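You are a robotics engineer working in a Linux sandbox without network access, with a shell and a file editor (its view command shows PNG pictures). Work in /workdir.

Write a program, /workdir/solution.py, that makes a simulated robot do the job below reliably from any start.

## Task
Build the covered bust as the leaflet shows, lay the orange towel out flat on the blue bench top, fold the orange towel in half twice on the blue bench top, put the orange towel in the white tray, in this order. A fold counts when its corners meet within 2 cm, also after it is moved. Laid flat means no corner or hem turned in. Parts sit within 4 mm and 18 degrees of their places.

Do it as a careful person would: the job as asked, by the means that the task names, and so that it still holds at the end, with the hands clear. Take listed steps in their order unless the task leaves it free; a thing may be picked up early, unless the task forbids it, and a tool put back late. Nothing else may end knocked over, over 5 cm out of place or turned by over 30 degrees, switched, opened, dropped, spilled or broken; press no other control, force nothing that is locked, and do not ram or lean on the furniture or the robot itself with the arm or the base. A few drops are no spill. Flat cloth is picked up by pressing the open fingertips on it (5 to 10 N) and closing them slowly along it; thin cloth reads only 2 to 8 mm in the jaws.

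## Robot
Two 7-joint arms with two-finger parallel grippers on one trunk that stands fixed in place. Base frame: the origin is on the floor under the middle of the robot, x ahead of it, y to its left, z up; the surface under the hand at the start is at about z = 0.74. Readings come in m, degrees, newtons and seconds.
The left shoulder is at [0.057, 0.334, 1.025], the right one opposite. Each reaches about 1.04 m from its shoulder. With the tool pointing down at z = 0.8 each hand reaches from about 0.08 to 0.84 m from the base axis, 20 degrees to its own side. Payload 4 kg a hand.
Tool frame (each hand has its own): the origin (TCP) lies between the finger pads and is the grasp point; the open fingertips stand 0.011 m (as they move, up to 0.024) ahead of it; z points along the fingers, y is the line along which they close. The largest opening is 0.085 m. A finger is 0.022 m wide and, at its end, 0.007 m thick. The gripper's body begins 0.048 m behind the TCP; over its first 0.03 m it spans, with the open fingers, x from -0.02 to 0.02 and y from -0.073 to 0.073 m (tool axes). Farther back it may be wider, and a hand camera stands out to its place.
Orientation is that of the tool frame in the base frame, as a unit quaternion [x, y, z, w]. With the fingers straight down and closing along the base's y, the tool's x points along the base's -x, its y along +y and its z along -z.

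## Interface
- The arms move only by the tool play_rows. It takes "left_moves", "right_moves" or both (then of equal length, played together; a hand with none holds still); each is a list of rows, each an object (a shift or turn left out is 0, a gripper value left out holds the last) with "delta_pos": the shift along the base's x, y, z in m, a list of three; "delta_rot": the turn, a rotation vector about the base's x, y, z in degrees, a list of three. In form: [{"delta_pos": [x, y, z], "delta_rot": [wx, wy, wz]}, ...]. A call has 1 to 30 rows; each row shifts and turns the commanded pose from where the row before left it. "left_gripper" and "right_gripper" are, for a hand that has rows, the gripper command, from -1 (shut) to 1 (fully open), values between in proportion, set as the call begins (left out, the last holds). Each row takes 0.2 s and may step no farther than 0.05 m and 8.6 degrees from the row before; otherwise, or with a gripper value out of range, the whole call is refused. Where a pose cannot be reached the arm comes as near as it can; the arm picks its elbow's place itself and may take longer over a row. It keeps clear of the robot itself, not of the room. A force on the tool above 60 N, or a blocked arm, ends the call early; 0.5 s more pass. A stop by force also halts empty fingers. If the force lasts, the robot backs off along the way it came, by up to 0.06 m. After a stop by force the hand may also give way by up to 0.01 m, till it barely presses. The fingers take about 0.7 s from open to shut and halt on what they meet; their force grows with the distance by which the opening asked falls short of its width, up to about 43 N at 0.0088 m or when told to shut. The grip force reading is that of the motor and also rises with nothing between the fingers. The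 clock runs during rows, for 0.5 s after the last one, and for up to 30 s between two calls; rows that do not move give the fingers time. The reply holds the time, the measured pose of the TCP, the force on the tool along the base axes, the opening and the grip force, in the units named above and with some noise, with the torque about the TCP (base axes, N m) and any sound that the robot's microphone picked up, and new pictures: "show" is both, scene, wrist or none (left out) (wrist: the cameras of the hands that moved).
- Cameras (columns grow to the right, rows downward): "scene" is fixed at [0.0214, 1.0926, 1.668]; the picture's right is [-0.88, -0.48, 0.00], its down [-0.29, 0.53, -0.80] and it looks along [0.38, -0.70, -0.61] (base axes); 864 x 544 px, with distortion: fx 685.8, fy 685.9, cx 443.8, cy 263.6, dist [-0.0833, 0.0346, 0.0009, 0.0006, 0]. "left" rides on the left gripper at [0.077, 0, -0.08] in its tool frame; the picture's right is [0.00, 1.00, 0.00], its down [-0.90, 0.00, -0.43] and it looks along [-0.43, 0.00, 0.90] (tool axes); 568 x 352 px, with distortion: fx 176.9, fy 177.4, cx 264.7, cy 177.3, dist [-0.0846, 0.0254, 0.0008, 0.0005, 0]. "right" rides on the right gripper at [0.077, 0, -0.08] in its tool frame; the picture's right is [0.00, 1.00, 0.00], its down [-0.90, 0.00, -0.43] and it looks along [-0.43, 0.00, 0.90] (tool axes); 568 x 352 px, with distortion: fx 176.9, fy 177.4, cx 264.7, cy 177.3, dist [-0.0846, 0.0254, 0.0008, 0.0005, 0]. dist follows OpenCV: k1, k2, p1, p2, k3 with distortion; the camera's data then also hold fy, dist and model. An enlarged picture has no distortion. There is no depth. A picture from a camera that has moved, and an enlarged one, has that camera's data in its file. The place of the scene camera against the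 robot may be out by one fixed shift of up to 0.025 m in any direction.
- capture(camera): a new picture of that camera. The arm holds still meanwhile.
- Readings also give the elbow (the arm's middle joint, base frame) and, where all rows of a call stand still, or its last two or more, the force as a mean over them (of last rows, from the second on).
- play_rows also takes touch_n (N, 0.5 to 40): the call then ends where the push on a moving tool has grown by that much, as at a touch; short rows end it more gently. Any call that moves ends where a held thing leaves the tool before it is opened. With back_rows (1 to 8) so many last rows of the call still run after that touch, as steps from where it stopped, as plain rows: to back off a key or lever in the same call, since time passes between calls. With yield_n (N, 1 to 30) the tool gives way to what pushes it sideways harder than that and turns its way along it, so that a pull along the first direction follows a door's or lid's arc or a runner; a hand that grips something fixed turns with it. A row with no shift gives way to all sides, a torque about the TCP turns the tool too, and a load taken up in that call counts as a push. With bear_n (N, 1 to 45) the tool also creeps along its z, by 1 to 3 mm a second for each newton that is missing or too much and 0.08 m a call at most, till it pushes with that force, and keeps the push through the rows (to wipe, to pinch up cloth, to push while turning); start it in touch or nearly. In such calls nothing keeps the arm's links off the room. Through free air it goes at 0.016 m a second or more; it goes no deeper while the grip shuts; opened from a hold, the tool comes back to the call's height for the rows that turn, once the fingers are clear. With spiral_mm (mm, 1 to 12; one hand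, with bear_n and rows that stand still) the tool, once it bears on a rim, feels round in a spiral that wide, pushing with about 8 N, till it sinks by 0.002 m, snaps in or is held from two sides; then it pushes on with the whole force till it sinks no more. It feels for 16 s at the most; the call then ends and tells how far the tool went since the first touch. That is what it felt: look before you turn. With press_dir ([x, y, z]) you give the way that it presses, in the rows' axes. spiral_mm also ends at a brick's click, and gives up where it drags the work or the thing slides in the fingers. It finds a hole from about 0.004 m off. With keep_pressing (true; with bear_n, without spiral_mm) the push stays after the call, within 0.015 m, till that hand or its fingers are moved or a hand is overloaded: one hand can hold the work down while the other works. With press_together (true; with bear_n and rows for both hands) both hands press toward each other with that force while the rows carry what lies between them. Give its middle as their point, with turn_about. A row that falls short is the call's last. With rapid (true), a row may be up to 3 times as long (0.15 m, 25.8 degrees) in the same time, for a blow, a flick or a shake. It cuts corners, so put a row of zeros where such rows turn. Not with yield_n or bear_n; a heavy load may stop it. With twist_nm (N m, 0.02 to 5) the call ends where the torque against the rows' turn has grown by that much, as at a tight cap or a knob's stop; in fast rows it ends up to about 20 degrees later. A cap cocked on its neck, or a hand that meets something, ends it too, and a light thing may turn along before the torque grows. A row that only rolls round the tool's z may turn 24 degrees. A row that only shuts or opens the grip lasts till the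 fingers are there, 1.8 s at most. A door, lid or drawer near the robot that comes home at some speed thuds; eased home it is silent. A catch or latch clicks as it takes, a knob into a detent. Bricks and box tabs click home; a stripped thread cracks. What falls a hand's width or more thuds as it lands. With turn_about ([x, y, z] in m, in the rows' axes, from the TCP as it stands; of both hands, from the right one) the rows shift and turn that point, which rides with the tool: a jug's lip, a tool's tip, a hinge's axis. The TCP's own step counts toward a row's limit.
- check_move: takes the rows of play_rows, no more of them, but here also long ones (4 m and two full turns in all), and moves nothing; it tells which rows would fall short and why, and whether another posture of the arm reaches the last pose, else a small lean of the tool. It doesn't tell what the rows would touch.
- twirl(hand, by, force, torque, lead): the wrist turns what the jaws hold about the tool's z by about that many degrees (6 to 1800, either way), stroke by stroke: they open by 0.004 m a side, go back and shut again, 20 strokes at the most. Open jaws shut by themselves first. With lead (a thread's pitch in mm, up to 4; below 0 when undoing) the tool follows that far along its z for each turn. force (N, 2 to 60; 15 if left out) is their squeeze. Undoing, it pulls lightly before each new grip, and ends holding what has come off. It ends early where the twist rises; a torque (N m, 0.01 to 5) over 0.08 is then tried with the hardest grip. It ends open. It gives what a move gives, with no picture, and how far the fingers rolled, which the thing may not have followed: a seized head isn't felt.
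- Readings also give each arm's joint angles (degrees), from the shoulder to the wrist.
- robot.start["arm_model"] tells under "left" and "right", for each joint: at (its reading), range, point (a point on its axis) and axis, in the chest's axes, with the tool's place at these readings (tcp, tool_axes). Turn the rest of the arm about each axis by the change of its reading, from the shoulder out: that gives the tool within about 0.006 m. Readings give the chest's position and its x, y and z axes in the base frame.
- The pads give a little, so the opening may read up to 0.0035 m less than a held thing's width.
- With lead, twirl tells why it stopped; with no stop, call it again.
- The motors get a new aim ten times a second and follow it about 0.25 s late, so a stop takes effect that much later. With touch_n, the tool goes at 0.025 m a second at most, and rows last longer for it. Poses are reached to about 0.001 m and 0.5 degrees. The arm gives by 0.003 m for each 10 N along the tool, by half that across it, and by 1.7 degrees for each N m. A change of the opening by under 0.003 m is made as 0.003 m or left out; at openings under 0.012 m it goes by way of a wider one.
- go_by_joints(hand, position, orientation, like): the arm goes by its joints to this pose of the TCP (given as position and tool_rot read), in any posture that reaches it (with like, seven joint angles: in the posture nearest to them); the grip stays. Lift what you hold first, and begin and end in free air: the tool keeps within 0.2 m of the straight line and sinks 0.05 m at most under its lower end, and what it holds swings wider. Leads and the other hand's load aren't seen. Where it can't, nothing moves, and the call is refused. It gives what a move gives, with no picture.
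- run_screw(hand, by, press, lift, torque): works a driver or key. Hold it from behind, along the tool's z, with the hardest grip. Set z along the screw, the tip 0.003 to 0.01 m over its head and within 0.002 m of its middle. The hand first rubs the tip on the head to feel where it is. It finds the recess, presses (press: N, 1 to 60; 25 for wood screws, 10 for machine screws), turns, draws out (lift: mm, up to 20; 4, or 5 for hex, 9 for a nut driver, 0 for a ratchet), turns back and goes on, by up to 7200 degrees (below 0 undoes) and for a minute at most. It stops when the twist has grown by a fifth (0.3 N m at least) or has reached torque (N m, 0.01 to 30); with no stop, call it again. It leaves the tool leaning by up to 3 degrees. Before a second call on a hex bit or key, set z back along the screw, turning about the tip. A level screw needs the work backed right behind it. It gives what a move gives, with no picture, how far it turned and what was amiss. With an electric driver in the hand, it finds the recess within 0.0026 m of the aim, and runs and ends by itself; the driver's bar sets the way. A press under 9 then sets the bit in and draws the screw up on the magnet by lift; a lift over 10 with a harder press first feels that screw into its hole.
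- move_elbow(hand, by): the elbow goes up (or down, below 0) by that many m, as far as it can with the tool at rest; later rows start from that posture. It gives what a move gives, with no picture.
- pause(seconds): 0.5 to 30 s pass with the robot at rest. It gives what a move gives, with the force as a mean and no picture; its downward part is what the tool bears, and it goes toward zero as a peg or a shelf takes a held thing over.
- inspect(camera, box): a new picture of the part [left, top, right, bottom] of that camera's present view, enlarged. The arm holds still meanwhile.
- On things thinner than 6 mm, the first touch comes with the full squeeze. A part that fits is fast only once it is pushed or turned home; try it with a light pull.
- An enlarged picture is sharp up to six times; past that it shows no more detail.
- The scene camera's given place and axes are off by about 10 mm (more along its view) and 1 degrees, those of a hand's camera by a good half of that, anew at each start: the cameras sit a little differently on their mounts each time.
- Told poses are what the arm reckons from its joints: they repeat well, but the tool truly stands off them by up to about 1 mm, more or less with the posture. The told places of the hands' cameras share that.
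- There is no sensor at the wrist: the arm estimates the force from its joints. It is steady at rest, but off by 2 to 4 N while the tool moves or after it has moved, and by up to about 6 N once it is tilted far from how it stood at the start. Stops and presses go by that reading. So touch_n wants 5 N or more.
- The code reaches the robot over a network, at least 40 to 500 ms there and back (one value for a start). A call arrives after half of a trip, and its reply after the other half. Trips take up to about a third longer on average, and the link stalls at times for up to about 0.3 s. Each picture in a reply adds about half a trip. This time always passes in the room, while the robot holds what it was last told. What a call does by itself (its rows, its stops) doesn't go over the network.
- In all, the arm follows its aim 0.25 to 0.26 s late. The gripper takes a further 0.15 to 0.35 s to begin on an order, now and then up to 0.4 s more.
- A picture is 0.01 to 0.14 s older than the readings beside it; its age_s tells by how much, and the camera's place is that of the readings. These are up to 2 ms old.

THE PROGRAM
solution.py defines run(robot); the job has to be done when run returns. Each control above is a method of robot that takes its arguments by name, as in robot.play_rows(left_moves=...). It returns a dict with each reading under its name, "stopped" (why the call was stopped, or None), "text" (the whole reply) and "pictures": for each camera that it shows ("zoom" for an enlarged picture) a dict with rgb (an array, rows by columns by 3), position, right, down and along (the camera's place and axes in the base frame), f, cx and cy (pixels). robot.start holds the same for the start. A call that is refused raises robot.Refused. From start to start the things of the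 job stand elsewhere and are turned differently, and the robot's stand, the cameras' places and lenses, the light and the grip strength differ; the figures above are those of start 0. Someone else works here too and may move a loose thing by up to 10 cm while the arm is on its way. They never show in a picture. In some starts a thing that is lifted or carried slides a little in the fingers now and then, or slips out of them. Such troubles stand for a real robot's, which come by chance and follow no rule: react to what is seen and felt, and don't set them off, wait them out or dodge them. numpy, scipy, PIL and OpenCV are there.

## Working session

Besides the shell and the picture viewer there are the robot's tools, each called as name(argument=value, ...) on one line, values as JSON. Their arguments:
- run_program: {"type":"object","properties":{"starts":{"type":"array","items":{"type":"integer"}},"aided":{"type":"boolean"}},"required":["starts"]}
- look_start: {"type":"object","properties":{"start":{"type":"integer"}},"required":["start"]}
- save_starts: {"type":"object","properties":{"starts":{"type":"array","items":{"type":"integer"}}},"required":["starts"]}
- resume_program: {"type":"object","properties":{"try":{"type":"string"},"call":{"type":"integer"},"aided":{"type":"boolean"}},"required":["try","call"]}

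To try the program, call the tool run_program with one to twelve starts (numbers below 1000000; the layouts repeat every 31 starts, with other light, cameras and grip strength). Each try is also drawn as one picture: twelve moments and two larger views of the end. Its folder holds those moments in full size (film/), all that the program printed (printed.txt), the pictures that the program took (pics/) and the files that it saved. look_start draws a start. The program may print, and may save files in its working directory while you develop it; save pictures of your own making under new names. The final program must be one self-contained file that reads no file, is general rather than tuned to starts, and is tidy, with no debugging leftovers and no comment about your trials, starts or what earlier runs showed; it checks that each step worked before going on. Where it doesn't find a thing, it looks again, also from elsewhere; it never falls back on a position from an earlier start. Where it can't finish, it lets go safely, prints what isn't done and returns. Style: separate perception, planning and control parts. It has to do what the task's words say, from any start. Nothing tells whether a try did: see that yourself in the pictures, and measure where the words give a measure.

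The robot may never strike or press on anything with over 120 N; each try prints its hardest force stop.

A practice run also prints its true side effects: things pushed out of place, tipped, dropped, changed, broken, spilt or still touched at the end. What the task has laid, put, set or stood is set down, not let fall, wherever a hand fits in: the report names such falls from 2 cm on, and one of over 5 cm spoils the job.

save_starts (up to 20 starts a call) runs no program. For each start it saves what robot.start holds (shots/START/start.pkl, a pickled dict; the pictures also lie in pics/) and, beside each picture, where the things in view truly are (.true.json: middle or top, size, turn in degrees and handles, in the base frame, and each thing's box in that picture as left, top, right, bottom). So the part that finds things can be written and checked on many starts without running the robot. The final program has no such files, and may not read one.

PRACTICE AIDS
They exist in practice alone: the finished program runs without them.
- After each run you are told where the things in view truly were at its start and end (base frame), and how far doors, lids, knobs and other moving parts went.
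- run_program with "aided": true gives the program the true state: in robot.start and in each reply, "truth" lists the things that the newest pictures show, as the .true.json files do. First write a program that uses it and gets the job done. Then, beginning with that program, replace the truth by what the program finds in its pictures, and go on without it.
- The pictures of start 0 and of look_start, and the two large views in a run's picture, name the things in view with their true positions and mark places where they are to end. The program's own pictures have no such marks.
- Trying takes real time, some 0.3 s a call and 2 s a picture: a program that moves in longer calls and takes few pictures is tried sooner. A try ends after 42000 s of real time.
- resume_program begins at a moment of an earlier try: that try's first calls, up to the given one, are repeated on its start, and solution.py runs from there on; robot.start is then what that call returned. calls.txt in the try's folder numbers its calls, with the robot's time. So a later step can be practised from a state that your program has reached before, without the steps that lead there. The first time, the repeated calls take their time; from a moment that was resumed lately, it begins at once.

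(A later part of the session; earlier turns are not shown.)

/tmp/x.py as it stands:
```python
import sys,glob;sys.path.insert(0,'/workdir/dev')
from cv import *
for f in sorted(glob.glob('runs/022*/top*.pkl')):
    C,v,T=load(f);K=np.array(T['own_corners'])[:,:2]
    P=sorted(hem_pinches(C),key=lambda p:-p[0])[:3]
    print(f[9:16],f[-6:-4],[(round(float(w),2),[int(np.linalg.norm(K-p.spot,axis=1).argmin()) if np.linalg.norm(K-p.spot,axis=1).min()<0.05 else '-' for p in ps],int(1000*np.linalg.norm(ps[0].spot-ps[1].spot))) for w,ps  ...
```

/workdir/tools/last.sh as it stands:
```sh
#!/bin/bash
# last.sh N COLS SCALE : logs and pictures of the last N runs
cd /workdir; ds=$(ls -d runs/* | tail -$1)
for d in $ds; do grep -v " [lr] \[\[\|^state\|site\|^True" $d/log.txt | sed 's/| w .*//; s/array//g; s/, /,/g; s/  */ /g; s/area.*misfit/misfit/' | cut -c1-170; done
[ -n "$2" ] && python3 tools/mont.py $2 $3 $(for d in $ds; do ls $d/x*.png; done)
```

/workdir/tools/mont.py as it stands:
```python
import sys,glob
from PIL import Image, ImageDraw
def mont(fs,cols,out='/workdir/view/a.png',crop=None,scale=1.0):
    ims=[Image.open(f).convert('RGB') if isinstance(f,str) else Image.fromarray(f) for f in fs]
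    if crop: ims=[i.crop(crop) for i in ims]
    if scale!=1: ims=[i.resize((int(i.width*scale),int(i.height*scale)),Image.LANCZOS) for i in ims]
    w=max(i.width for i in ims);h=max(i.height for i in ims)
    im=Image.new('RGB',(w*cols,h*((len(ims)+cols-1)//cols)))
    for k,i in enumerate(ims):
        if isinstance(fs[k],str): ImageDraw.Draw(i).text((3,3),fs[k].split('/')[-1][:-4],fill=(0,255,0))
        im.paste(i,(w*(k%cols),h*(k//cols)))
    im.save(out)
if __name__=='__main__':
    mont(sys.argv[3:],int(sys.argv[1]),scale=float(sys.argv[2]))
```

```bash
cd /workdir && wc -l src/*.py dev/f.py dev/e16.py dev/e18.py dev/x.py dev/dbg.py && cat dev/f.py dev/e16.py dev/e18.py dev/x.py
```

```text
    71 src/00_head.py
   147 src/10_camera.py
   217 src/20_things.py
   102 src/25_bench.py
   176 src/30_cloth.py
   232 src/40_plan.py
   327 src/45_cloth_plan.py
   178 src/50_control.py
    82 src/55_work.py
   248 src/60_bust.py
   281 src/70_towel.py
    26 src/80_run.py
    27 dev/f.py
    38 dev/e16.py
    18 dev/e18.py
   110 dev/x.py
    62 dev/dbg.py
  2342 total

def tip_reach(o): return np.interp(o,[0,0.02,0.04,0.06,0.085],[0.0238,0.0232,0.0215,0.018,0.011])
def pad_at(point,az,roll,lean,o=0.0):
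    att=np.r_[az+roll,lean*direction(az)];R=tool_rotation(att);y=R.apply([0,1,0])
    return np.array(point)-R.apply(UP)*tip_reach(o)+y*np.sign(y[2])*o/2,att
def joints(A,h): log(h,A.reading[h+'_joint angles'],1000*A.position(h),A.attitude(h),'F',A.force(h),'w',round(1000*A.width(h),1))
def shot(A,h,p,r,tag):
    v=A.look(h,np.array(p),r);save(cv2.resize(v.rgb[:,108:460],(330,330)),tag);log(f'#{A.robot.n} {tag} {tc()}');return v
def true_corners(): return np.array(TRUTH['orange towel']['own_corners'])
def true_front(): return TRUTH['white tray']['centre'][0]-0.19 if 'blue bench top_top' not in TRUTH else TRUTH['blue bench top_top']['top'][0]-0.35
def fold1_over(T,c,ends,m=0.01,release=SIDE):
    A=T.arms;f=first_fold(c,T.site);F=true_front();span=np.linalg.norm(f.holds['left'][0].spot-f.holds['right'][0].spot)
    T.take(c,f.holds);site=T.site._replace(front=F,middle=m);yaws={h:90*s for h,s in SIDE.items()}
    ho=paths_across_front(site,span,yaws,[(-0.045,0.16),(-0.045,0.05)])
    A.follow({h:[raised(f.holds[h][1],0.16),*ho[h]] for h in SIDE},step=0.02,turn=6,rest=2)
    A.follow(paths_across_front(site,span,yaws,[(0.02,0.025)]),step=0.015)
    th=np.degrees(np.arcsin((ends[0]-ends[1])/span));mid=np.array([F+np.mean(ends),m])
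    A.follow({h:[hand_over(h,mid+[dx,0]+s*span/2*direction(90-th),z,yaws[h]-th,site) for dx,z in((-0.025,0.02),(0,0.008))] for h,s in SIDE.items()},step=0.015)
    T.site=site;T.let_go(release,(1,0));T.folds=1;T.near=np.array([F+0.06,m]);return th
def under(A,h,xy,az,roll,lean=60,o=0.07,low=0.035,pic=None):
    P=lambda dx,z,o:pad_at(at_height(np.array(xy)+[dx,0],z),az,roll,lean,o)
    ok=A.follow({h:[P(-0.05,0.15,o),P(-0.05,0.03,o)]},opening=o);joints(A,h)
    ok&=A.follow({h:[P(-0.05,-low,o),P(-0.004,-low,o)]},step=0.012,touch_n=8);joints(A,h)
    if pic: pic('open')
    for z,k in((-0.6*low,0.72),(-0.25*low,0.45),(0,0.2),(0.002,0)):
        A.follow({h:[P(-0.002,z,k*o)]},step=0.008,opening=k*o,rest=1)
    A.grip([h],0,rest=2);joints(A,h);return ok
def packet():
    c=np.array(TRUTH['orange towel']['own_corners'])*1000;c=c[IDS];return (c-np.r_[c[:,:2].mean(0),740]).round().astype(int).T.tolist()
def layers():
    global IDS
    c=np.array(TRUTH['orange towel']['own_corners']);o=np.argsort(c[:,1]);r,l=o[:2],o[2:]
    r=r[np.argsort(-c[r,2])];l=l[np.argsort(c[l,2])];IDS=[*r,*l];log('HALVED',packet())
def endview(T):
    A=T.arms;T.see();log('PACKET',packet());save(cv2.resize(A.look('right' if T.near[1]<=0 else 'left',at_height(T.near,0),0.15).rgb[:,108:460],(330,330)),'end')
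def single(T,c,insets,openings,bias=0.004):
    A=T.arms;h='right';site=T.site;q,_=c.quadrilateral
    along=unit(q[0]+q[3]-q[1]-q[2]);across=turned(along,-90)
    for k,(inset,op) in enumerate(zip(insets,openings)):
        spot=q[2:].mean(0)-inset*across-bias*along
        yaw=unwound(h,at_height(spot,0),np.r_[heading(across)+180,0,0])[0];swing=-90-heading(across);w=fingertips_at(spot,np.r_[yaw,0,0]);p=Pinch(spot,opening=op)
        if k==0: T.take(c,{h:(p,w)})
        else:
            A.grip([h],0.02,rest=2);A.shift(h,0.035*UP,step=0.012);A.follow({h:[raised(w,0.035)]},opening=op);wrist(A,h,'ridge',0.07);A.follow({h:[raised(w,0.007)]},step=0.01);A.pinch({h:p})
        wrist(A,h,'pinched',0.07)
    th=np.degrees(np.arctan((0.068-inset)/0.094))
    W=lambda p,z,sh,k=0:fingertips_at(np.array(p),np.r_[yaw+sh*swing+k*th,(1-k)*th*turned(across,sh*swing)],z)
    H=0.22;y=site.middle;f=site.front
    log(A.follow({h:[W(spot,H,0),W(spot,H,0.5),W(spot,H,1),W([f-0.045,y],H,1),W([f-0.045,y],0.06,1)]},step=0.02,turn=6,rest=2));scene(A,'edge',r=90,p=A.position(h)-0.1*UP)
    log(A.follow({h:[W([f+0.02,y],0.035,1,0.7),W([f+0.05,y],0.03,1,1),W([f+H-0.03,y],0.025,1,1),W([f+H,y],0.012,1,1)]},step=0.015));wrist(A,h,'laid',0.12)
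    T.let_go([h],(1,0))
def inair(T,c,lift,h):
    A=T.arms;f=second_fold(c,T.site);holds={h:(p._replace(opening=0.06),w) for h,(p,w) in f.holds.items()}
    T.come_down(c,holds);A.shift('left',0.045*UP,step=0.015);A.pinch({'right':holds['right'][0]})
    A.follow({'right':[raised(holds['right'][1],lift)]},step=0.008,rest=2)
    wrist(A,'left','ridge',0.07);A.follow({'left':[raised(holds['left'][1],h)]},step=0.012)
    for o in(0.04,0.025,0.012,0): A.grip(['left'],o,rest=2)
    wrist(A,'left','pinched',0.07)
    log(A.follow(f.hoist,step=0.02,turn=6,rest=2),A.width('left'),A.width('right'));scene(A,'edge',r=90,p=A.position('right')-0.1*UP);log(A.follow(f.lay,step=0.015));wrist(A,'right','laid',0.12)
    T.let_go(SIDE,(1,0))
def run(robot):
    S,A,P=setup(robot);T=Towel(P);T.folds=1;v=variant();T.near=np.array([T.site.front+0.13,T.site.middle])
    c=T.see();layers()
    [lambda:single(T,c,(0.044,),(0.055,)),lambda:single(T,c,(0.054,),(0.06,)),lambda:inair(T,c,0.022,0.008)][v%3]()
    T.folds=2;T.near=np.array([T.site.front+0.13,T.site.middle]);endview(T)
def run(robot):
    S,A,P=setup(robot);T=Towel(P);T.near=np.array([T.site.front+0.18,T.site.middle]);c=T.see();F=true_front()
    th=fold1_over(T,c,(0.13,0.085));T.near[1]=-0.001;c=T.see();log('front',F,T.site.front);layers()
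    K=true_corners();kr=K[np.argsort(K[:,1])[:2]].mean(0);kl=K[np.argsort(K[:,1])[2:]].mean(0)
    def pic(tag,r=0.12,p=None): shot(A,'right',A.position('left') if p is None else p,r,tag)
    A.go('right',*viewpoint(at_height([F+0.02,-0.12],0),np.r_[-180,0,20],0.36,10))
    xy=np.array([F-0.005,kr[1]+0.018]);under(A,'left',xy,-25,-90,pic=lambda t:(pic(t,0.08),wrist(A,'left',t,0.06)));pic('shut',0.08);wrist(A,'left','shut',0.06)
    A.go('right',*viewpoint(at_height([F+0.05,0.0],0),np.r_[-180,-5,25],0.46,10))
    end=np.array([kl[0]+0.027,kl[1]-0.018])
    def W(s):
        a=np.pi*s;p=xy+(end-xy)*(1-np.cos(a))/2
        return pad_at(at_height(p,0.002+0.012*s+0.12*np.sin(a)),-25+(50-2*th)*s,-90+180*s,60)
    for a,b in((0,.3),(.3,.5),(.5,.7),(.7,.85),(.85,1)):
        log(A.follow({'left':[W(s) for s in np.linspace(a,b,4)[1:]]},step=0.015,turn=6));joints(A,'left');pic(f'flip{b}',0.2,at_height([F+0.06,0.04],0.04))
    wrist(A,'left','end',0.06);az=25-2*th;tip=at_height(end,0.014)
    A.follow({'left':[pad_at(tip,az,90,60,0.02)]},step=0.005,opening=0.02,rest=2)
    A.follow({'left':[pad_at(tip-np.r_[0.04*direction(az),z],az,90,60,0.02) for z in(0,-0.06)]},step=0.008)
    pic('free',0.15,at_height([F+0.06,0.1],0.0));log('PACKET',packet(),tw())

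_n=[0]
def save(im,tag):
    im=np.ascontiguousarray(im);cv2.putText(im,tag,(5,20),0,0.55,(255,255,0),1)
    _n[0]+=1;cv2.imwrite(f'x{_n[0]:02d}.png',im[...,::-1])
def tc():
    t=TRUTH['orange towel'];return f"{np.round(1000*(np.array(t['own_corners'])-[0,0,.74])).astype(int).tolist()} open {t['lies_open']} top {1000*(t['top_z']-.74):.0f}"
def scene(A,tag='',p=None,r=45,h='left'):
    S=A.robot;p=A.position(h)+A.rotation(h).apply([0,0,0.02]) if p is None else p;L=S.start['pictures']['scene'];x=p-L['position']
    u=np.array([x@L['right'],x@L['down']])/(x@L['along'])*L['f']+[L['cx'],L['cy']]
    im=S.inspect(camera='scene',box=[int(max(u[0]-r,0)),int(max(u[1]-r,0)),int(min(u[0]+r,864)),int(min(u[1]+r,544))])['pictures']['zoom']['rgb']
    save(cv2.resize(np.ascontiguousarray(im[:,160:704]),(330,330),interpolation=cv2.INTER_AREA),tag);log(f'#{S.n} {tag} {tc()} w {A.width("left")*1000:.1f} {A.width("right")*1000:.1f}')
def wrist(A,h,tag,r=0.04):
    v=A.look(h,A.position(h)+A.rotation(h).apply([0,0,0.02]),r);save(cv2.resize(v.rgb[:,108:460],(330,330)),tag);log(f'#{A.robot.n} {tag} {tc()} w {A.width("left")*1000:.1f} {A.width("right")*1000:.1f}')
def lr(spots):
    s=sorted(spots,key=lambda p:-p[1]);return dict(zip(SIDE,s))
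def drag(A,spots,shifts,force=5,rows=8):
    w={h:hand_over(h,spots[h],0,SIDE[h]*90) for h in spots}
    A.follow({h:[leaned_to_reach(h,*raised(w[h],0.1)),raised(w[h],0.03)] for h in w},opening=0.012)
    A.follow({h:[raised(w[h],0.006)] for h in w},step=0.012)
    A.grip(spots,0.012,rest=4,bear_n=force,press_dir=[0,0,-1])
    A.reading=A.robot.play_rows(**{h+'_moves':[{'delta_pos':[*(np.array(shifts[h])/rows).tolist(),0]}]*rows for h in spots},bear_n=force,press_dir=[0,0,-1])
    log('dragged',[(1000*(A.position(h)-w[h][0]),A.force(h)) for h in w])
    A.follow({h:[raised(A.waypoint(h),0.05)] for h in w},step=0.02)
def corners(T):
    c=T.see();q,_=c.quadrilateral();o=q[np.argsort(q[:,0])];return c,lr(o[:2]),lr(o[2:])
def variant():
    f='/workdir/dev/variant.txt';v=int(open(f).read());open(f,'w').write(str(v+1));log('VARIANT',v);return v
def gather(A,ws,opening,force=7,steps=4):
    A.follow({h:[leaned_to_reach(h,*raised(w,0.12)),raised(w,0.04)] for h,w in ws.items()},opening=opening)
    A.follow({h:[raised(w,0.008)] for h,w in ws.items()},step=0.014)
    A.grip(ws,opening,rest=5,bear_n=force,press_dir=[0,0,-1])
    for s in range(1,steps+1): A.grip(ws,opening*(1-s/steps),rest=2,bear_n=force,press_dir=[0,0,-1])
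def release(A,hs,out,opening=0.024):
    o=np.r_[out,0]
    A.follow({h:[(A.position(h)+o*opening/2,None)] for h in hs},step=0.008,opening=opening,rest=2)
    A.follow({h:[(A.position(h)+o*0.03+z*UP,None) for z in(0,0.05)] for h in hs},step=0.008)
def fold1(A,T):
    c,N,F=corners(T)
    M={h:(N[h]+F[h])/2 for h in SIDE};u=unit(M['left']-M['right']);span=np.linalg.norm(M['left']-M['right'])-0.034
    ws={h:hand_over(h,M[h]-SIDE[h]*0.017*u,0,heading(u)-90+SIDE[h]*90) for h in SIDE}
    gather(A,ws,0.05)
    A.follow({h:[raised(ws[h],0.16)] for h in SIDE},step=0.02)
    f,m=T.site
    def play(*c,**k): return A.follow({h:[hand_over(h,np.array([f+a,m+SIDE[h]*span/2]),z,SIDE[h]*90) for a,z in c] for h in SIDE},**k)
    play((-0.045,0.16),(-0.045,0.05),step=0.02,rest=2);scene(A,'edge',r=100)
    play((0.02,0.025),(0.13,0.02),(0.16,0.008),step=0.015)
    release(A,SIDE,[1,0])
    T.near=np.array([f+0.12,m]);T.see();log(f'#{A.robot.n} FOLD1',tc())
def fold2(A,T,force=8,op=0.05):
    c,N,F=corners(T);f,m=T.site
    mid=(sum(N.values())+sum(F.values()))/4;u=unit(N['left']+F['left']-N['right']-F['right']);v=turned(u,-90)
    span=0.11;sg={'left':-1,'right':1};ws={}
    for h,s in sg.items():
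        spot=mid+s*v*span/2
        ws[h]=fingertips_at(spot,unwound(h,at_height(spot,0),np.r_[heading(v)+180,v*(32 if s<0 else 0)]))
    swing=-90-heading(v)
    def turnp(sh,z,x): return {h:fingertips_at(x+turned(sg[h]*v*span/2,sh*swing),np.r_[ws[h][1][0]+sh*swing,(1-sh)*turned(ws[h][1][1:],sh*swing)+sh*np.array([0,-SIDE[h]*(24 if sg[h]<0 else 6)])],z) for h in SIDE}
    P_=[turnp(0,0.22,mid),turnp(.5,0.22,mid),turnp(1,0.22,mid)]
    gather(A,ws,op,force);wrist(A,'left','pinched2',0.06);wrist(A,'right','pinched2',0.06)
    log(A.follow({h:[p[h] for p in P_] for h in SIDE},step=0.02,turn=6))
    def play(*c,**k): return A.follow({h:[turnp(1,z,np.array([f+a,m]))[h] for a,z in c] for h in SIDE},**k)
    scene(A,'up2',r=90,p=A.position('right')-0.1*UP)
    log(play((-0.045,0.22),(-0.045,0.06),step=0.02,rest=2));scene(A,'edge2',r=90,p=A.position('right')-0.1*UP)
    log(play((0.02,0.03),(0.19,0.025),(0.22,0.012),step=0.015));wrist(A,'right','end2',0.09)
    release(A,SIDE,[1,0],0.03);T.near=np.array([f+0.13,m]);T.see();log(f'#{A.robot.n} FOLD2',tc())
def tipoff(o): return np.interp(o,[0,0.02,0.04,0.06,0.085],[0.0238,0.0232,0.0215,0.018,0.011])
def stow(A,T,v):
    c,N,F=corners(T);f,m=T.site;h='right';tray=T.place.plan.tray
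    e,near=(F['left']+F['right'])/2,(N['left']+N['right'])/2;inw=unit(near-e)
    o,leans,force=[(0.072,(4,4,5,7,10,12,12),7),(0.05,(6,7,9,13,16,16),7),(0.08,(3,3,3,3,3,3,3),10)][v];d=o-0.006
    yaw=heading(inw)%360-270;n=len(leans)-1
    def pose(k,z=0.004):
        op=o*(1-k/n);att=np.r_[yaw,leans[k]*inw];R=tool_rotation(att);y=R.apply([0,1,0]);y*=np.sign(y[:2]@inw)
        return at_height(e+d*inw,z)-y*op/2-R.apply(UP)*tipoff(op),att
    A.follow({h:[raised(pose(0),0.12),raised(pose(0),0.04)]},opening=o);A.follow({h:[raised(pose(0),0.006)]},step=0.014)
    pr=dict(bear_n=force,press_dir=[0,0,-1]);A.grip([h],o,rest=5,**pr);log('z',1000*(A.position(h)-pose(0)[0]),A.reading['right_torque'])
    for k in range(1,n+1):
        dp=pose(k)[0]-pose(k-1)[0];dr=(tool_rotation(pose(k)[1])*tool_rotation(pose(k-1)[1]).inv()).as_rotvec(degrees=True)
        A.reading=A.robot.play_rows(right_moves=[{'delta_pos':[dp[0],dp[1],0],'delta_rot':dr.tolist()},{'delta_pos':[0,0,0]}],right_gripper=gripper_command(o*(1-k/n)),**pr)
        if k in(n//2,n): wrist(A,h,f'k{k}',0.09);log('z',1000*(A.position(h)-pose(k)[0]),A.reading['right_torque'])
    A.follow({h:[hand_over(h,e+a*inw,z,yaw) for a,z in((d+0.005,0.05),(d+0.03,0.11),(0.15,0.2))]},step=0.02);scene(A,'up3',r=90,p=A.position(h)-0.1*UP)
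    def play(*c,**k): return A.follow({h:[hand_over(h,np.array([a,tray[1]+0.003]),z,-90) for a,z in c]},**k)
    L=0.1875-d;t=tray[0];play((f-0.04,0.2),(f-0.04,L-0.02),step=0.02,turn=6,rest=2);scene(A,'hang',r=90,p=A.position(h)-0.08*UP)
    play((f+0.04,0.08),(t+0.0,0.055),(t+0.095-d,0.015),step=0.012);wrist(A,h,'end3',0.09)
    A.follow({h:[(A.position(h)+[0.03,0,0],None)]},step=0.008,opening=0.06,rest=2);A.follow({h:[raised(A.waypoint(h),0.06)]},step=0.01)
    T.near=tray[:2];T.see();log(f'#{A.robot.n} STOW',tc(),TRUTH['white tray']['centre'])
def stow2(A,T,v,crease=None):
    c,N,F=corners(T);log('STANDING',tc());f,m=T.site;h='right';tray=T.place.plan.tray
    e,near=(F['left']+F['right'])/2,(N['left']+N['right'])/2;inw=unit(near-e);yaw=heading(inw)%360-270
    log('edge',1000*e,1000*crease)
    w=hand_over(h,crease,0,yaw)
    A.follow({h:[raised(w,0.12),raised(w,0.06)]},opening=0.06);wrist(A,h,'above',0.1);A.follow({h:[raised(w,0.006)]},step=0.014)
    for o in(0.04,0.02,0): A.grip([h],o,rest=2)
    wrist(A,h,'regrasp',0.09);t=tray[0]
    if v==0:
        A.follow({h:[hand_over(h,crease+a*inw,z,yaw) for a,z in((0.005,0.05),(0.04,0.12),(0.12,0.2))]},step=0.02);scene(A,'up3',r=90,p=A.position(h)-0.1*UP)
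        def play(*c,**k): return A.follow({h:[hand_over(h,np.array([a,tray[1]+0.003]),z,-90) for a,z in c]},**k)
        play((f-0.04,0.2),(f-0.04,0.12),step=0.02,turn=6,rest=2)
        play((f+0.04,0.07),(t+0.0,0.05),(t+0.075,0.015),step=0.012);out=[1,0]
    else:
        end=np.array([t,tray[1]-0.078]);L=np.linalg.norm(end-crease);way=unit(end-crease);th0=wrap(heading(-inw)-heading(way));P=[]
        for s in np.linspace(0,L,15)[1:]:
            p=crease+way*s;th=2*np.degrees(np.arctan(np.tan(np.radians(th0/2))*np.exp(-s/0.11)))
            z=np.interp(p[1]-tray[1],[-0.078,0,0.06,0.15,0.2],[0.016,0.035,0.05,0.05,0.02])
            P.append(hand_over(h,p,z,heading(way)+th-90))
        A.follow({h:P[:8]},step=0.015);scene(A,'rim',r=90,p=A.position(h)-0.03*UP);A.follow({h:P[8:]},step=0.015);out=[0,-1]
    wrist(A,h,'end3',0.09);o=np.r_[out,0]
    A.follow({h:[(A.position(h)+o*0.008,None)]},step=0.008,opening=0.02,rest=2);A.follow({h:[(A.position(h)+o*0.012+0.03*UP,None),(A.position(h)+o*0.012+0.07*UP,None)]},step=0.01)
    T.near=tray[:2];T.see();log(f'#{A.robot.n} STOW',tc(),TRUTH['white tray']['centre'])
```

resume_program(try="087_start1", call=202, aided=true)

```text
start 1: the program ran to its end; ended at 407 s after 50 calls; force stops 1, the hardest at 108 N; side effects: none; picture: runs/088_start1/film.png
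truly, at the start (base frame, m): walnut plinth middle [0.424, 0.153, 0.761], turned -116.0 degrees; grey bust neck middle [0.521, 0.388, 0.772], turned -122.0 degrees; grey bust head middle [0.532, 0.096, 0.773], turned 123.0 degrees; clear dust cover middle [0.708, 0.323, 0.825], turned -138.0 degrees; orange towel middle [0.571, -0.214, 0.759], its own corners [[0.532, -0.182, 0.741], [0.63, -0.111, 0.754], [0.62, -0.21, 0.769], [0.516, -0.348, 0.741]], 30% lying open; blue bench top top [0.72, -0.15, 0.74], turned -90.0 degrees; white tray top [0.56, -0.52, 0.744], turned -90.0 degrees; bust stand middle [0.665, 0.14, 0.757], turned -90.0 degrees; white tray middle [0.56, -0.52, 0.755], turned -90.0 degrees; leaflet middle [0.876, -0.218, 0.873], turned -78.0 degrees
truly, at the end (base frame, m): walnut plinth middle [0.666, 0.118, 0.781], turned -91.0 degrees; grey bust neck middle [0.666, 0.122, 0.814], turned -90.0 degrees; grey bust head middle [0.665, 0.148, 0.863], turned -90.0 degrees; clear dust cover middle [0.665, 0.138, 0.839], turned -137.0 degrees; orange towel middle [0.421, 0.02, 0.741], its own corners [[0.385, 0.214, 0.741], [0.383, 0.211, 0.742], [0.336, -0.156, 0.729], [0.342, -0.154, 0.723]], 51% lying open; blue bench top top [0.72, -0.15, 0.74], turned -90.0 degrees; white tray top [0.56, -0.523, 0.744], turned -90.0 degrees; bust stand middle [0.665, 0.14, 0.757], turned -90.0 degrees
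```

```bash
cd /workdir && tools/last.sh 1 4 1.0
```

```text
#6 t333 VIEW1 [[691,-22,1],[416,-18,1],[412,-391,1],[683,-395,7]] open 1.0 top 9 misfit 4 sides [270.8 373. 271.9 373.3]
#14 t352 pinched [('left',([89.1, 0. , 0. ]),2.4),('right',([-90.9, 0. , 0. ]),2.4)] 
#22 t371 VIEW2 [[385,214,1],[383,211,2],[339,-161,-4],[346,-161,-13]] open 0.51 top 11 PAIRS 11 misfit 7 sides [136.4 373.4 138.9 371.3]
front 0.37 0.37
HALVED [[-24,-17,22,20],[-187,-187,188,185],[-4,-13,1,2]]
left [65.9,59.2,-30.0,121.5,118.0,80.6,106.6] [ 318.2 -145.5 807.7] [-115.5 54.3 -25.6] F [ 1.5 1. -2.5] w 70.0
left [61.9,68.1,-24.7,117.2,127.8,79.7,103.2] [ 365.6 -144.7 742.8] [-114.9 54.6 -25.1] F [ 0.9 2.6 -2.1] w 70.0
#27 open [[385,214,1],[383,211,2],[339,-161,-4],[346,-161,-13]] open 0.51 top 11
#28 open [[385,214,1],[383,211,2],[339,-161,-4],[346,-161,-13]] open 0.51 top 11 w 70.0 85.3
 STOP 390.7 stopped in row 4 (left hand): the arm was blocked (hand on something outside)
left [65.0,67.5,-22.7,119.6,126.9,78.6,98.6] [ 348.2 -136.9 737.9] [-114.6 53.3 -25.5] F [ 17.4 -11.7 -35.3] w 35.4
#34 shut [[385,214,1],[383,211,2],[336,-160,-4],[342,-159,-13]] open 0.51 top 11
#35 shut [[385,214,1],[383,211,2],[336,-160,-4],[342,-159,-13]] open 0.51 top 11 w 35.4 85.3
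 STOP 395.6 stopped in row 3 (left hand): the force on the tool passed its limit at 108 N (the readings are from after the stop)
False
left [64.6,64.8,-24.9,120.3,124.0,79.1,94.6] [ 344.7 -135.9 760.4] [-107.5 53.9 -24.7] F [-2.5 2.3 1.6] w 29.9
#38 flip0.3 [[385,214,1],[383,211,2],[333,-150,10],[336,-140,12]] open 0.51 top 20
False
left [49.4,55.1,-42.4,140.5,109.0,94.2,6.4] [371.9 29.1 859.3] [-10.4 59.5 -9.9] F [ 1.1 2.2 -1.4] w 35.4
#40 flip0.5 [[385,214,1],[383,211,2],[336,-156,-11],[342,-154,-17]] open 0.51 top 11
 SHORT left hand out of reach,approached as far as the arm can: row 6 (row 6: joint 4,6 at its end (1 is at the shoulder); short by 0.008 m and 2.0 degrees)
False
left [36.0,67.6,-65.3,145.0,101.2,117.3,-17.1] [376.4 87.8 872.6] [18.9 59.7 -2.9] F [ 1.4 1.3 -0.9] w 35.4
#42 flip0.7 [[385,214,1],[383,211,2],[336,-156,-11],[342,-154,-17]] open 0.51 top 11
 SHORT left hand out of reach,approached as far as the arm can: row 1 (row 1: joint 4,6 at its end (1 is at the shoulder); short by 0.008 m and 3.0 degrees)
False
left [36.0,68.0,-64.9,145.0,100.9,117.6,-20.5] [377.5 91.8 870.4] [22.2 59.9 -1.9] F [ 1.1 2.8 -0.8] w 35.4
#44 flip0.85 [[385,214,1],[383,211,2],[336,-156,-11],[342,-154,-17]] open 0.51 top 11
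 SHORT left hand out of reach,approached as far as the arm can: row 1 (row 1: joint 4,6 at its end (1 is at the shoulder); short by 0.006 m and 2.0 degrees)
False
left [35.8,68.8,-64.3,145.2,101.4,117.9,-24.0] [379.1 95.1 866.2] [25.3 59.7 -1.6] F [ 0.8 2.7 -0.5] w 35.4
#46 flip1 [[385,214,1],[383,211,2],[336,-156,-11],[342,-154,-17]] open 0.51 top 11
#47 end [[385,214,1],[383,211,2],[336,-156,-11],[342,-154,-17]] open 0.51 top 11 w 35.4 85.3
 SHORT left hand out of reach,approached as far as the arm can: row 4 (row 4: joint 4,6 at its end (1 is at the shoulder); short by 0.007 m and 3.0 degrees)
 SHORT left hand out of reach,approached as far as the arm can: row 2 (row 2: joint 4,6 at its end (1 is at the shoulder); short by 0.005 m and 2.0 degrees)
#50 free [[385,214,1],[383,211,2],[336,-156,-11],[342,-154,-17]] open 0.51 top 11
PACKET [[-26,-20,24,22],[-185,-183,185,182],[-11,-17,1,2]] [[385,214,1],[383,211,2],[336,-156,-11],[342,-154,-17]] open 0.51 top 11 PAIRS 9
```

View /workdir/view/a.png

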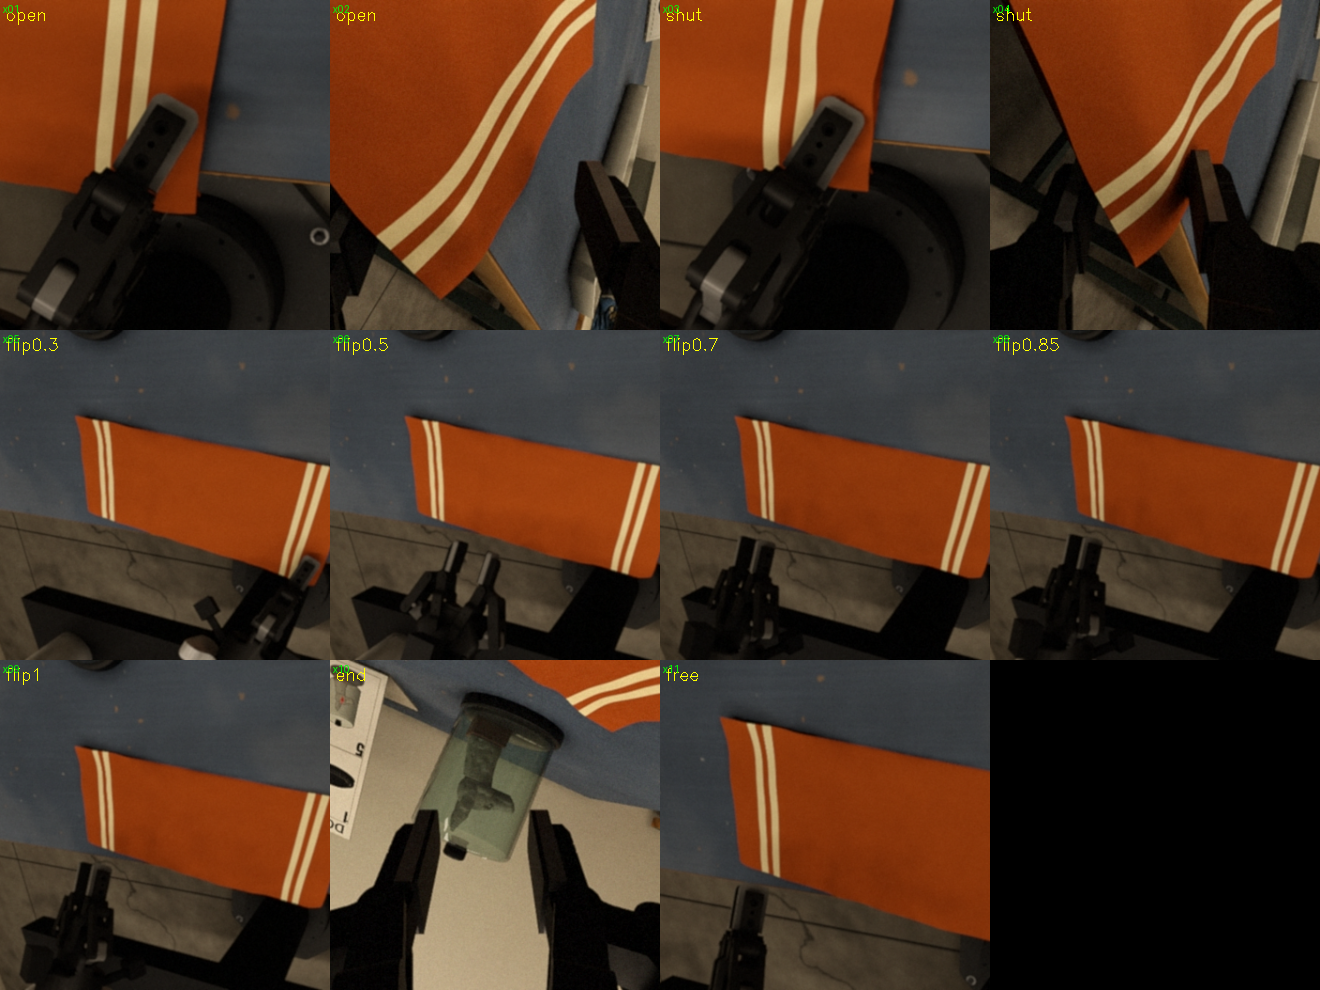

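```bash
cd /workdir && cat dev/dbg.py && cat src/00_head.py src/25_bench.py && ls runs/088_start1/pics | head -40
```

```text
import pickle,time
TRUTH={};G={};LOG=open('log.txt','w',buffering=1)
def log(*a): print(*a,file=LOG)
np.set_printoptions(precision=1,suppress=True,linewidth=200)
class Spy:
    """dev wrapper: keeps truth, prints stops"""
    def __init__(s,r):
        s._r=r;s.Refused=r.Refused;s.start=dict(r.start);s.note(r.start);s.n=0;s.last=r.start
        if 'left_position' not in s.start or not {'left','right','scene'}<=set(s.start.get('pictures') or {}):
            pics={h:s.note(r.capture(camera=h))['pictures'][h] for h in('left','right','scene')}
            s.start=dict(r.pause(seconds=0.5));s.start['pictures']=pics;s.n=4
        G['spy']=s
    def note(s,r):
        for t in r.get('truth') or []: TRUTH[t['name']+('_top' if 'top' in t else '')]=t
        if 'left_position' in r: s.last=r
        if 'short' in (r.get('text') or '') and 'left_position' in r: log('  SHORT',[x for x in r['text'].split('\n') if 'short' in x][0][:200])
        if r.get('stopped'): log('  STOP',r['time_s'],r['stopped'].split('; the comm')[0])
        return r
    def __getattr__(s,n):
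        f=getattr(s._r,n)
        def call(**k):
            s.n+=1;return s.note(f(**k))
        return call
def st(A,h):
    r=A.reading;return f"t={r['time_s']} p={r[h+'_position']} F={r[h+'_force']} w={r[h+'_width']} ff={r[h+'_finger_force']}"
def tw():
    t=TRUTH['orange towel'];c=np.array(t['own_corners']);d=np.linalg.norm(c[:,None]-c,axis=2)*1000;return f"{np.round(1000*(c-[0,0,.74])).astype(int).tolist()} open {t['lies_open']} top {1000*(t['top_z']-.74):.0f}"+(f" SPREAD {d.max():.0f}" if d.max()<80 else f" PAIRS {np.sort(d,1)[:,1].max():.0f}" if np.sort(d,1)[:,1].max()<50 else '')
NAMES={'stand':'bust stand','cover':'clear dust cover','plinth':'walnut plinth','neck':'grey bust neck','head':'grey bust head'}
def debug(msg,thing=None,pose=None,level=0.0):
    r=G['spy'].last;o=f"#{G['spy'].n} t{r['time_s']:.0f} {msg}"
    if thing is not None:
        o+=' '+thing.name
        t=TRUTH.get(NAMES[thing.name])
        if pose is None: o+=' None'
        elif t:
            y=t['yaw']+180;q=np.array(t['centre'][:2])+direction(y)*{'head':-0.0192,'neck':-0.0062}.get(thing.name,0)
            o+=f" true-est {(q-pose[:2])*1000} z {(t['foot_top_z'][0]-0.74-level)*1000:.0f} yaw {wrap(y-pose[2],thing.period or 360) if thing is not COVER else 0:.1f} tilt {t['tilt']}"
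        else: o+=f" {pose*[1000,1000,1]}"
    log(o+f" | w {r['left_width']*1000:.1f} F {r['left_force']} j7 {r['left_joint angles'][6]:.0f}")
_v=[0]
def debug_view(view,cloth):
    _v[0]+=1;pickle.dump((view.picture,view.bench_tone,TRUTH['orange towel'],G['arms'].mount[min(SIDE,key=lambda h:np.linalg.norm(G['arms'].position(h)-view.origin))]),open(f'top{_v[0]:02d}.pkl','wb'))
    q,m=cloth.quadrilateral
    log(f"#{G['spy'].n} t{G['spy'].last['time_s']:.0f} VIEW{_v[0]} {tw()} area {cloth.area/.10275:.2f} whole {cloth.whole} misfit {m*1000:.0f} sides {np.linalg.norm(q-np.roll(q,1,0),axis=1)*1000}")
def setup(robot,bust=True):
    """survey and bust, or the state that an earlier try saved"""
    import os
    S=Spy(robot);A=G['arms']=Arms(S);P=Workplace(A)
    if robot.start['time_s']>1:
        import glob
        for f in sorted(glob.glob('/workdir/runs/*/state.pkl'))[::-1]:
            d=pickle.load(open(f,'rb'))
            if np.linalg.norm(d['poses'][0][:2]-TRUTH['blue bench top_top']['top'][:2]-[-0.055,0.29])<0.004: break
        log('state',f)
        A.mount,A.bench_tone=d['mount'],d['tone'];P.plan=BenchPlan.__new__(BenchPlan);P.plan.__dict__=d['plan'];P.plan.grid=Grid((0.15, -0.95), (1.25, 0.95), 0.005)
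        P.poses=dict(zip(P.poses,d['poses']));P.built=list(Bust.order);return S,A,P
    P.survey()
    try: Bust(P).build()
    except Trouble as e: log('BUST FAILED',e);A.set_down()
    pickle.dump(dict(mount=A.mount,tone=A.bench_tone,plan={k:v for k,v in P.plan.__dict__.items() if k not in('views','grid')},poses=list(P.poses.values())),open('state.pkl','wb'))
    log(f'#{S.n} BUST DONE');return S,A,P
"""Build the covered dog bust, spread and fold the orange towel, and put it in the white tray.

The file has four parts:
  perception  turns the hand cameras' pictures into places and shapes,
  planning    chooses grasps and paths from those,
  control     moves the arms and reads them,
  job         runs the steps in their order and checks each of them.
Lengths are in metres and angles in degrees, in the robot's base frame.
"""
from collections import namedtuple
from functools import cached_property
from itertools import combinations, islice, product

import cv2
import numpy as np
from scipy.ndimage import maximum_filter1d
from scipy.optimize import least_squares
from scipy.spatial import ConvexHull, cKDTree
from scipy.spatial.transform import Rotation

BENCH_Z = 0.74
SIDE = {"left": 1, "right": -1}
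UP = np.array([0.0, 0.0, 1.0])


class Trouble(Exception):
    """A step that cannot be finished."""


def wrap(angle, period=360.0):
    return (angle + period / 2) % period - period / 2


def heading(vector):
    return float(np.degrees(np.arctan2(vector[1], vector[0])))


def direction(angle):
    return np.array([np.cos(np.radians(angle)), np.sin(np.radians(angle))])


def turned(points, angle):
    """Points (x, y or x, y, z) turned about the vertical."""
    points = np.array(points, float)
    c, s = direction(angle)
    points[..., :2] = points[..., :2] @ np.array([[c, s], [-s, c]])
    return points


def unit(vector):
    return vector / max(np.linalg.norm(vector), 1e-9)


def at_height(xy, height):
    """The point that lies so high over the bench."""
    return np.array([xy[0], xy[1], BENCH_Z + height])


def tool_rotation(attitude):
    """Attitude is (yaw, lean to x, lean to y); all zero has the fingers down, closing along y."""
    yaw, lean_x, lean_y = attitude
    return (Rotation.from_rotvec([lean_y, -lean_x, 0], degrees=True)
            * Rotation.from_euler("z", yaw, degrees=True) * Rotation.from_quat([0, 1, 0, 0]))


def tool_attitude(rotation, near_yaw):
    x, y, z = rotation.apply(UP)
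    lean = np.degrees(np.arctan2(np.hypot(x, y), -z)) * unit(np.array([x, y]))
    yaw = heading((Rotation.from_rotvec([-lean[1], lean[0], 0], degrees=True) * rotation).apply([-1, 0, 0]))
    return np.array([near_yaw + wrap(yaw - near_yaw), *lean])

# ======================================================================================
# Perception: the plan of the bench
# ======================================================================================

TRAY_HALF = np.array([0.133, 0.108])  # of its floor


class Grid:
    """A raster over the bench; rows run along x and columns along y."""

    def __init__(self, low, high, cell):
        self.low, self.cell = np.array(low, float), cell
        self.shape = tuple(np.round((np.array(high) - self.low) / cell).astype(int))

    def spots(self, mask):
        return self.low + np.argwhere(mask) * self.cell

    def outline(self, contour):
        return self.low + contour.reshape(-1, 2)[:, ::-1] * self.cell

    def sample(self, image, spots):
        cells = np.clip(np.round((np.asarray(spots) - self.low) / self.cell).astype(int), 0, np.array(self.shape) - 1)
        return image[cells[..., 0], cells[..., 1]]

    def disc(self, width):
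        return disc(int(width / self.cell) | 1)

    def draw(self, view, image, height=0.0):
        """What the view's image shows on the level so high over the bench."""
        basis = np.c_[[0, self.cell, 0], [self.cell, 0, 0], at_height(self.low, height) - view.origin]
        matrix = np.array([[view.f, 0, view.middle[0]], [0, view.f, view.middle[1]], [0, 0, 1]]) @ view.axes.T @ basis
        drawn = cv2.warpPerspective(image, matrix, self.shape[::-1], flags=cv2.WARP_INVERSE_MAP | cv2.INTER_NEAREST)
        rows, columns = np.ogrid[:self.shape[0], :self.shape[1]]
        drawn[matrix[2, 0] * columns + matrix[2, 1] * rows + matrix[2, 2] < 0.02] = 0
        return drawn

    def share(self, views, material, height=0.0):
        """For each cell, the share of the views that take it in and show that material there."""
        seen = sum(self.draw(view, np.ones(view.rgb.shape[:2], np.uint8), height) for view in views)
        return sum(self.draw(view, view.shows(material), height) for view in views) / np.maximum(seen, 1)


class BenchPlan:
    """Where the bench top, the tray, the leaflet and the towel are."""

    def __init__(self, views):
        self.views = views
        self.grid = grid = Grid((0.15, -0.95), (1.25, 0.95), 0.005)
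        bare = cv2.morphologyEx((grid.share(views, "clear") > 0.15).astype(np.uint8), cv2.MORPH_OPEN, disc(5))
        if not bare.any():
            raise Trouble("the bench top was not found")
        self.top = cv2.fillPoly(np.zeros_like(bare), [cv2.convexHull(max(contours_of(bare), key=cv2.contourArea))], 1)
        self.towel = self.top & (grid.share(views, "orange", 0.01) > 0.5)
        self.tray, self.in_tray = None, np.zeros_like(bare)
        self.find_tray(views)
        covered = self.top & (1 - bare) & (grid.share(views, "white", 0.015) > 0.3)
        covered = cv2.morphologyEx(covered, cv2.MORPH_CLOSE, grid.disc(0.02))
        self.leaflet = np.zeros_like(bare)
        for contour in contours_of(cv2.morphologyEx(covered & (1 - self.in_tray), cv2.MORPH_OPEN, grid.disc(0.015))):
            if cv2.contourArea(contour) * grid.cell ** 2 > 0.008:
                cv2.fillPoly(self.leaflet, [contour], 1)

    def find_tray(self, views, height=0.015):
        """Take the tray's pose, with x along its long side, from these views. False if they do not show it."""
        grid = self.grid
        pale = grid.share(views, "white", height) + grid.share(views, "stone", height) > 0.6
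        solid = cv2.morphologyEx(self.top & pale & (grid.share(views, "clear") < 0.15), cv2.MORPH_CLOSE, grid.disc(0.01))
        solid = cv2.morphologyEx(cv2.drawContours(solid, contours_of(solid), -1, 1, cv2.FILLED), cv2.MORPH_OPEN, grid.disc(0.08))
        for contour in contours_of(solid):
            middle, sides, angle = cv2.minAreaRect(grid.outline(contour).astype(np.float32))
            if np.abs(np.sort(sides) - [0.23, 0.28]).max() < 0.04 and cv2.contourArea(contour) * grid.cell ** 2 > 0.05:
                self.tray = np.r_[middle, wrap(angle + 90 * (sides[0] < sides[1]), 180)]
                self.in_tray = cv2.dilate(cv2.fillPoly(np.zeros_like(solid), [contour], 1), grid.disc(0.03))
                return True
        return False

    def columns(self):
        """The leaflet and the tray's rim as obstacles. The leaflet leans back from its foot."""
        rim = [self.grid.outline(contour[::4]) for contour in contours_of(self.leaflet)]
        columns = [[*spot, 0.012, BENCH_Z + 0.27] for spots in rim for spot in spots]
        if self.tray is not None:
            corners = placed(np.array([[1, 1, 0], [-1, 1, 0], [-1, -1, 0], [1, -1, 0]]) * np.r_[TRAY_HALF + 0.004, 0], self.tray)
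            spots = np.linspace(corners, np.roll(corners, 1, axis=0), 20, endpoint=False).reshape(-1, 3)
            columns += [[*spot[:2], 0.005, BENCH_Z + 0.03] for spot in spots]
        return np.reshape(columns, (-1, 4))

    def tray_holds(self, spots):
        return self.tray is not None and bool((np.abs(turned(spots - self.tray[:2], -self.tray[2])) < TRAY_HALF + 0.006).all())

    def room(self, spots):
        """How far the spots are from the bench's edge and from the towel."""
        free = self.top & (1 - self.towel)
        return self.grid.sample(cv2.distanceTransform(free, cv2.DIST_L2, 5), spots) * self.grid.cell

    def patches(self, material):
        """The middles of the small patches of that material on the bench."""
        mask = cv2.erode(self.top, disc(5)) & (self.grid.share(self.views, material, 0.015) > 0.5)
        mask &= 1 - (self.in_tray | cv2.dilate(self.leaflet, disc(3)))
        return [self.grid.outline(contour).mean(axis=0) for contour in contours_of(cv2.morphologyEx(mask, cv2.MORPH_OPEN, disc(3)))
                if 0.0003 < cv2.contourArea(contour) * self.grid.cell ** 2 < 0.005]


236_zoom.json
236_zoom.png
237_left.json
237_left.png
238_right.json
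238_right.png
239_scene.json
239_scene.png
242_zoom.json
242_zoom.png
244_zoom.json
244_zoom.png
260_zoom.json
260_zoom.png
265_zoom.json
265_zoom.png
266_zoom.json
266_zoom.png
273_zoom.json
273_zoom.png
274_zoom.json
274_zoom.png
277_zoom.json
277_zoom.png
279_zoom.json
279_zoom.png
281_zoom.json
281_zoom.png
283_zoom.json
283_zoom.png
285_zoom.json
285_zoom.png
286_zoom.json
286_zoom.png
289_zoom.json
289_zoom.png
```

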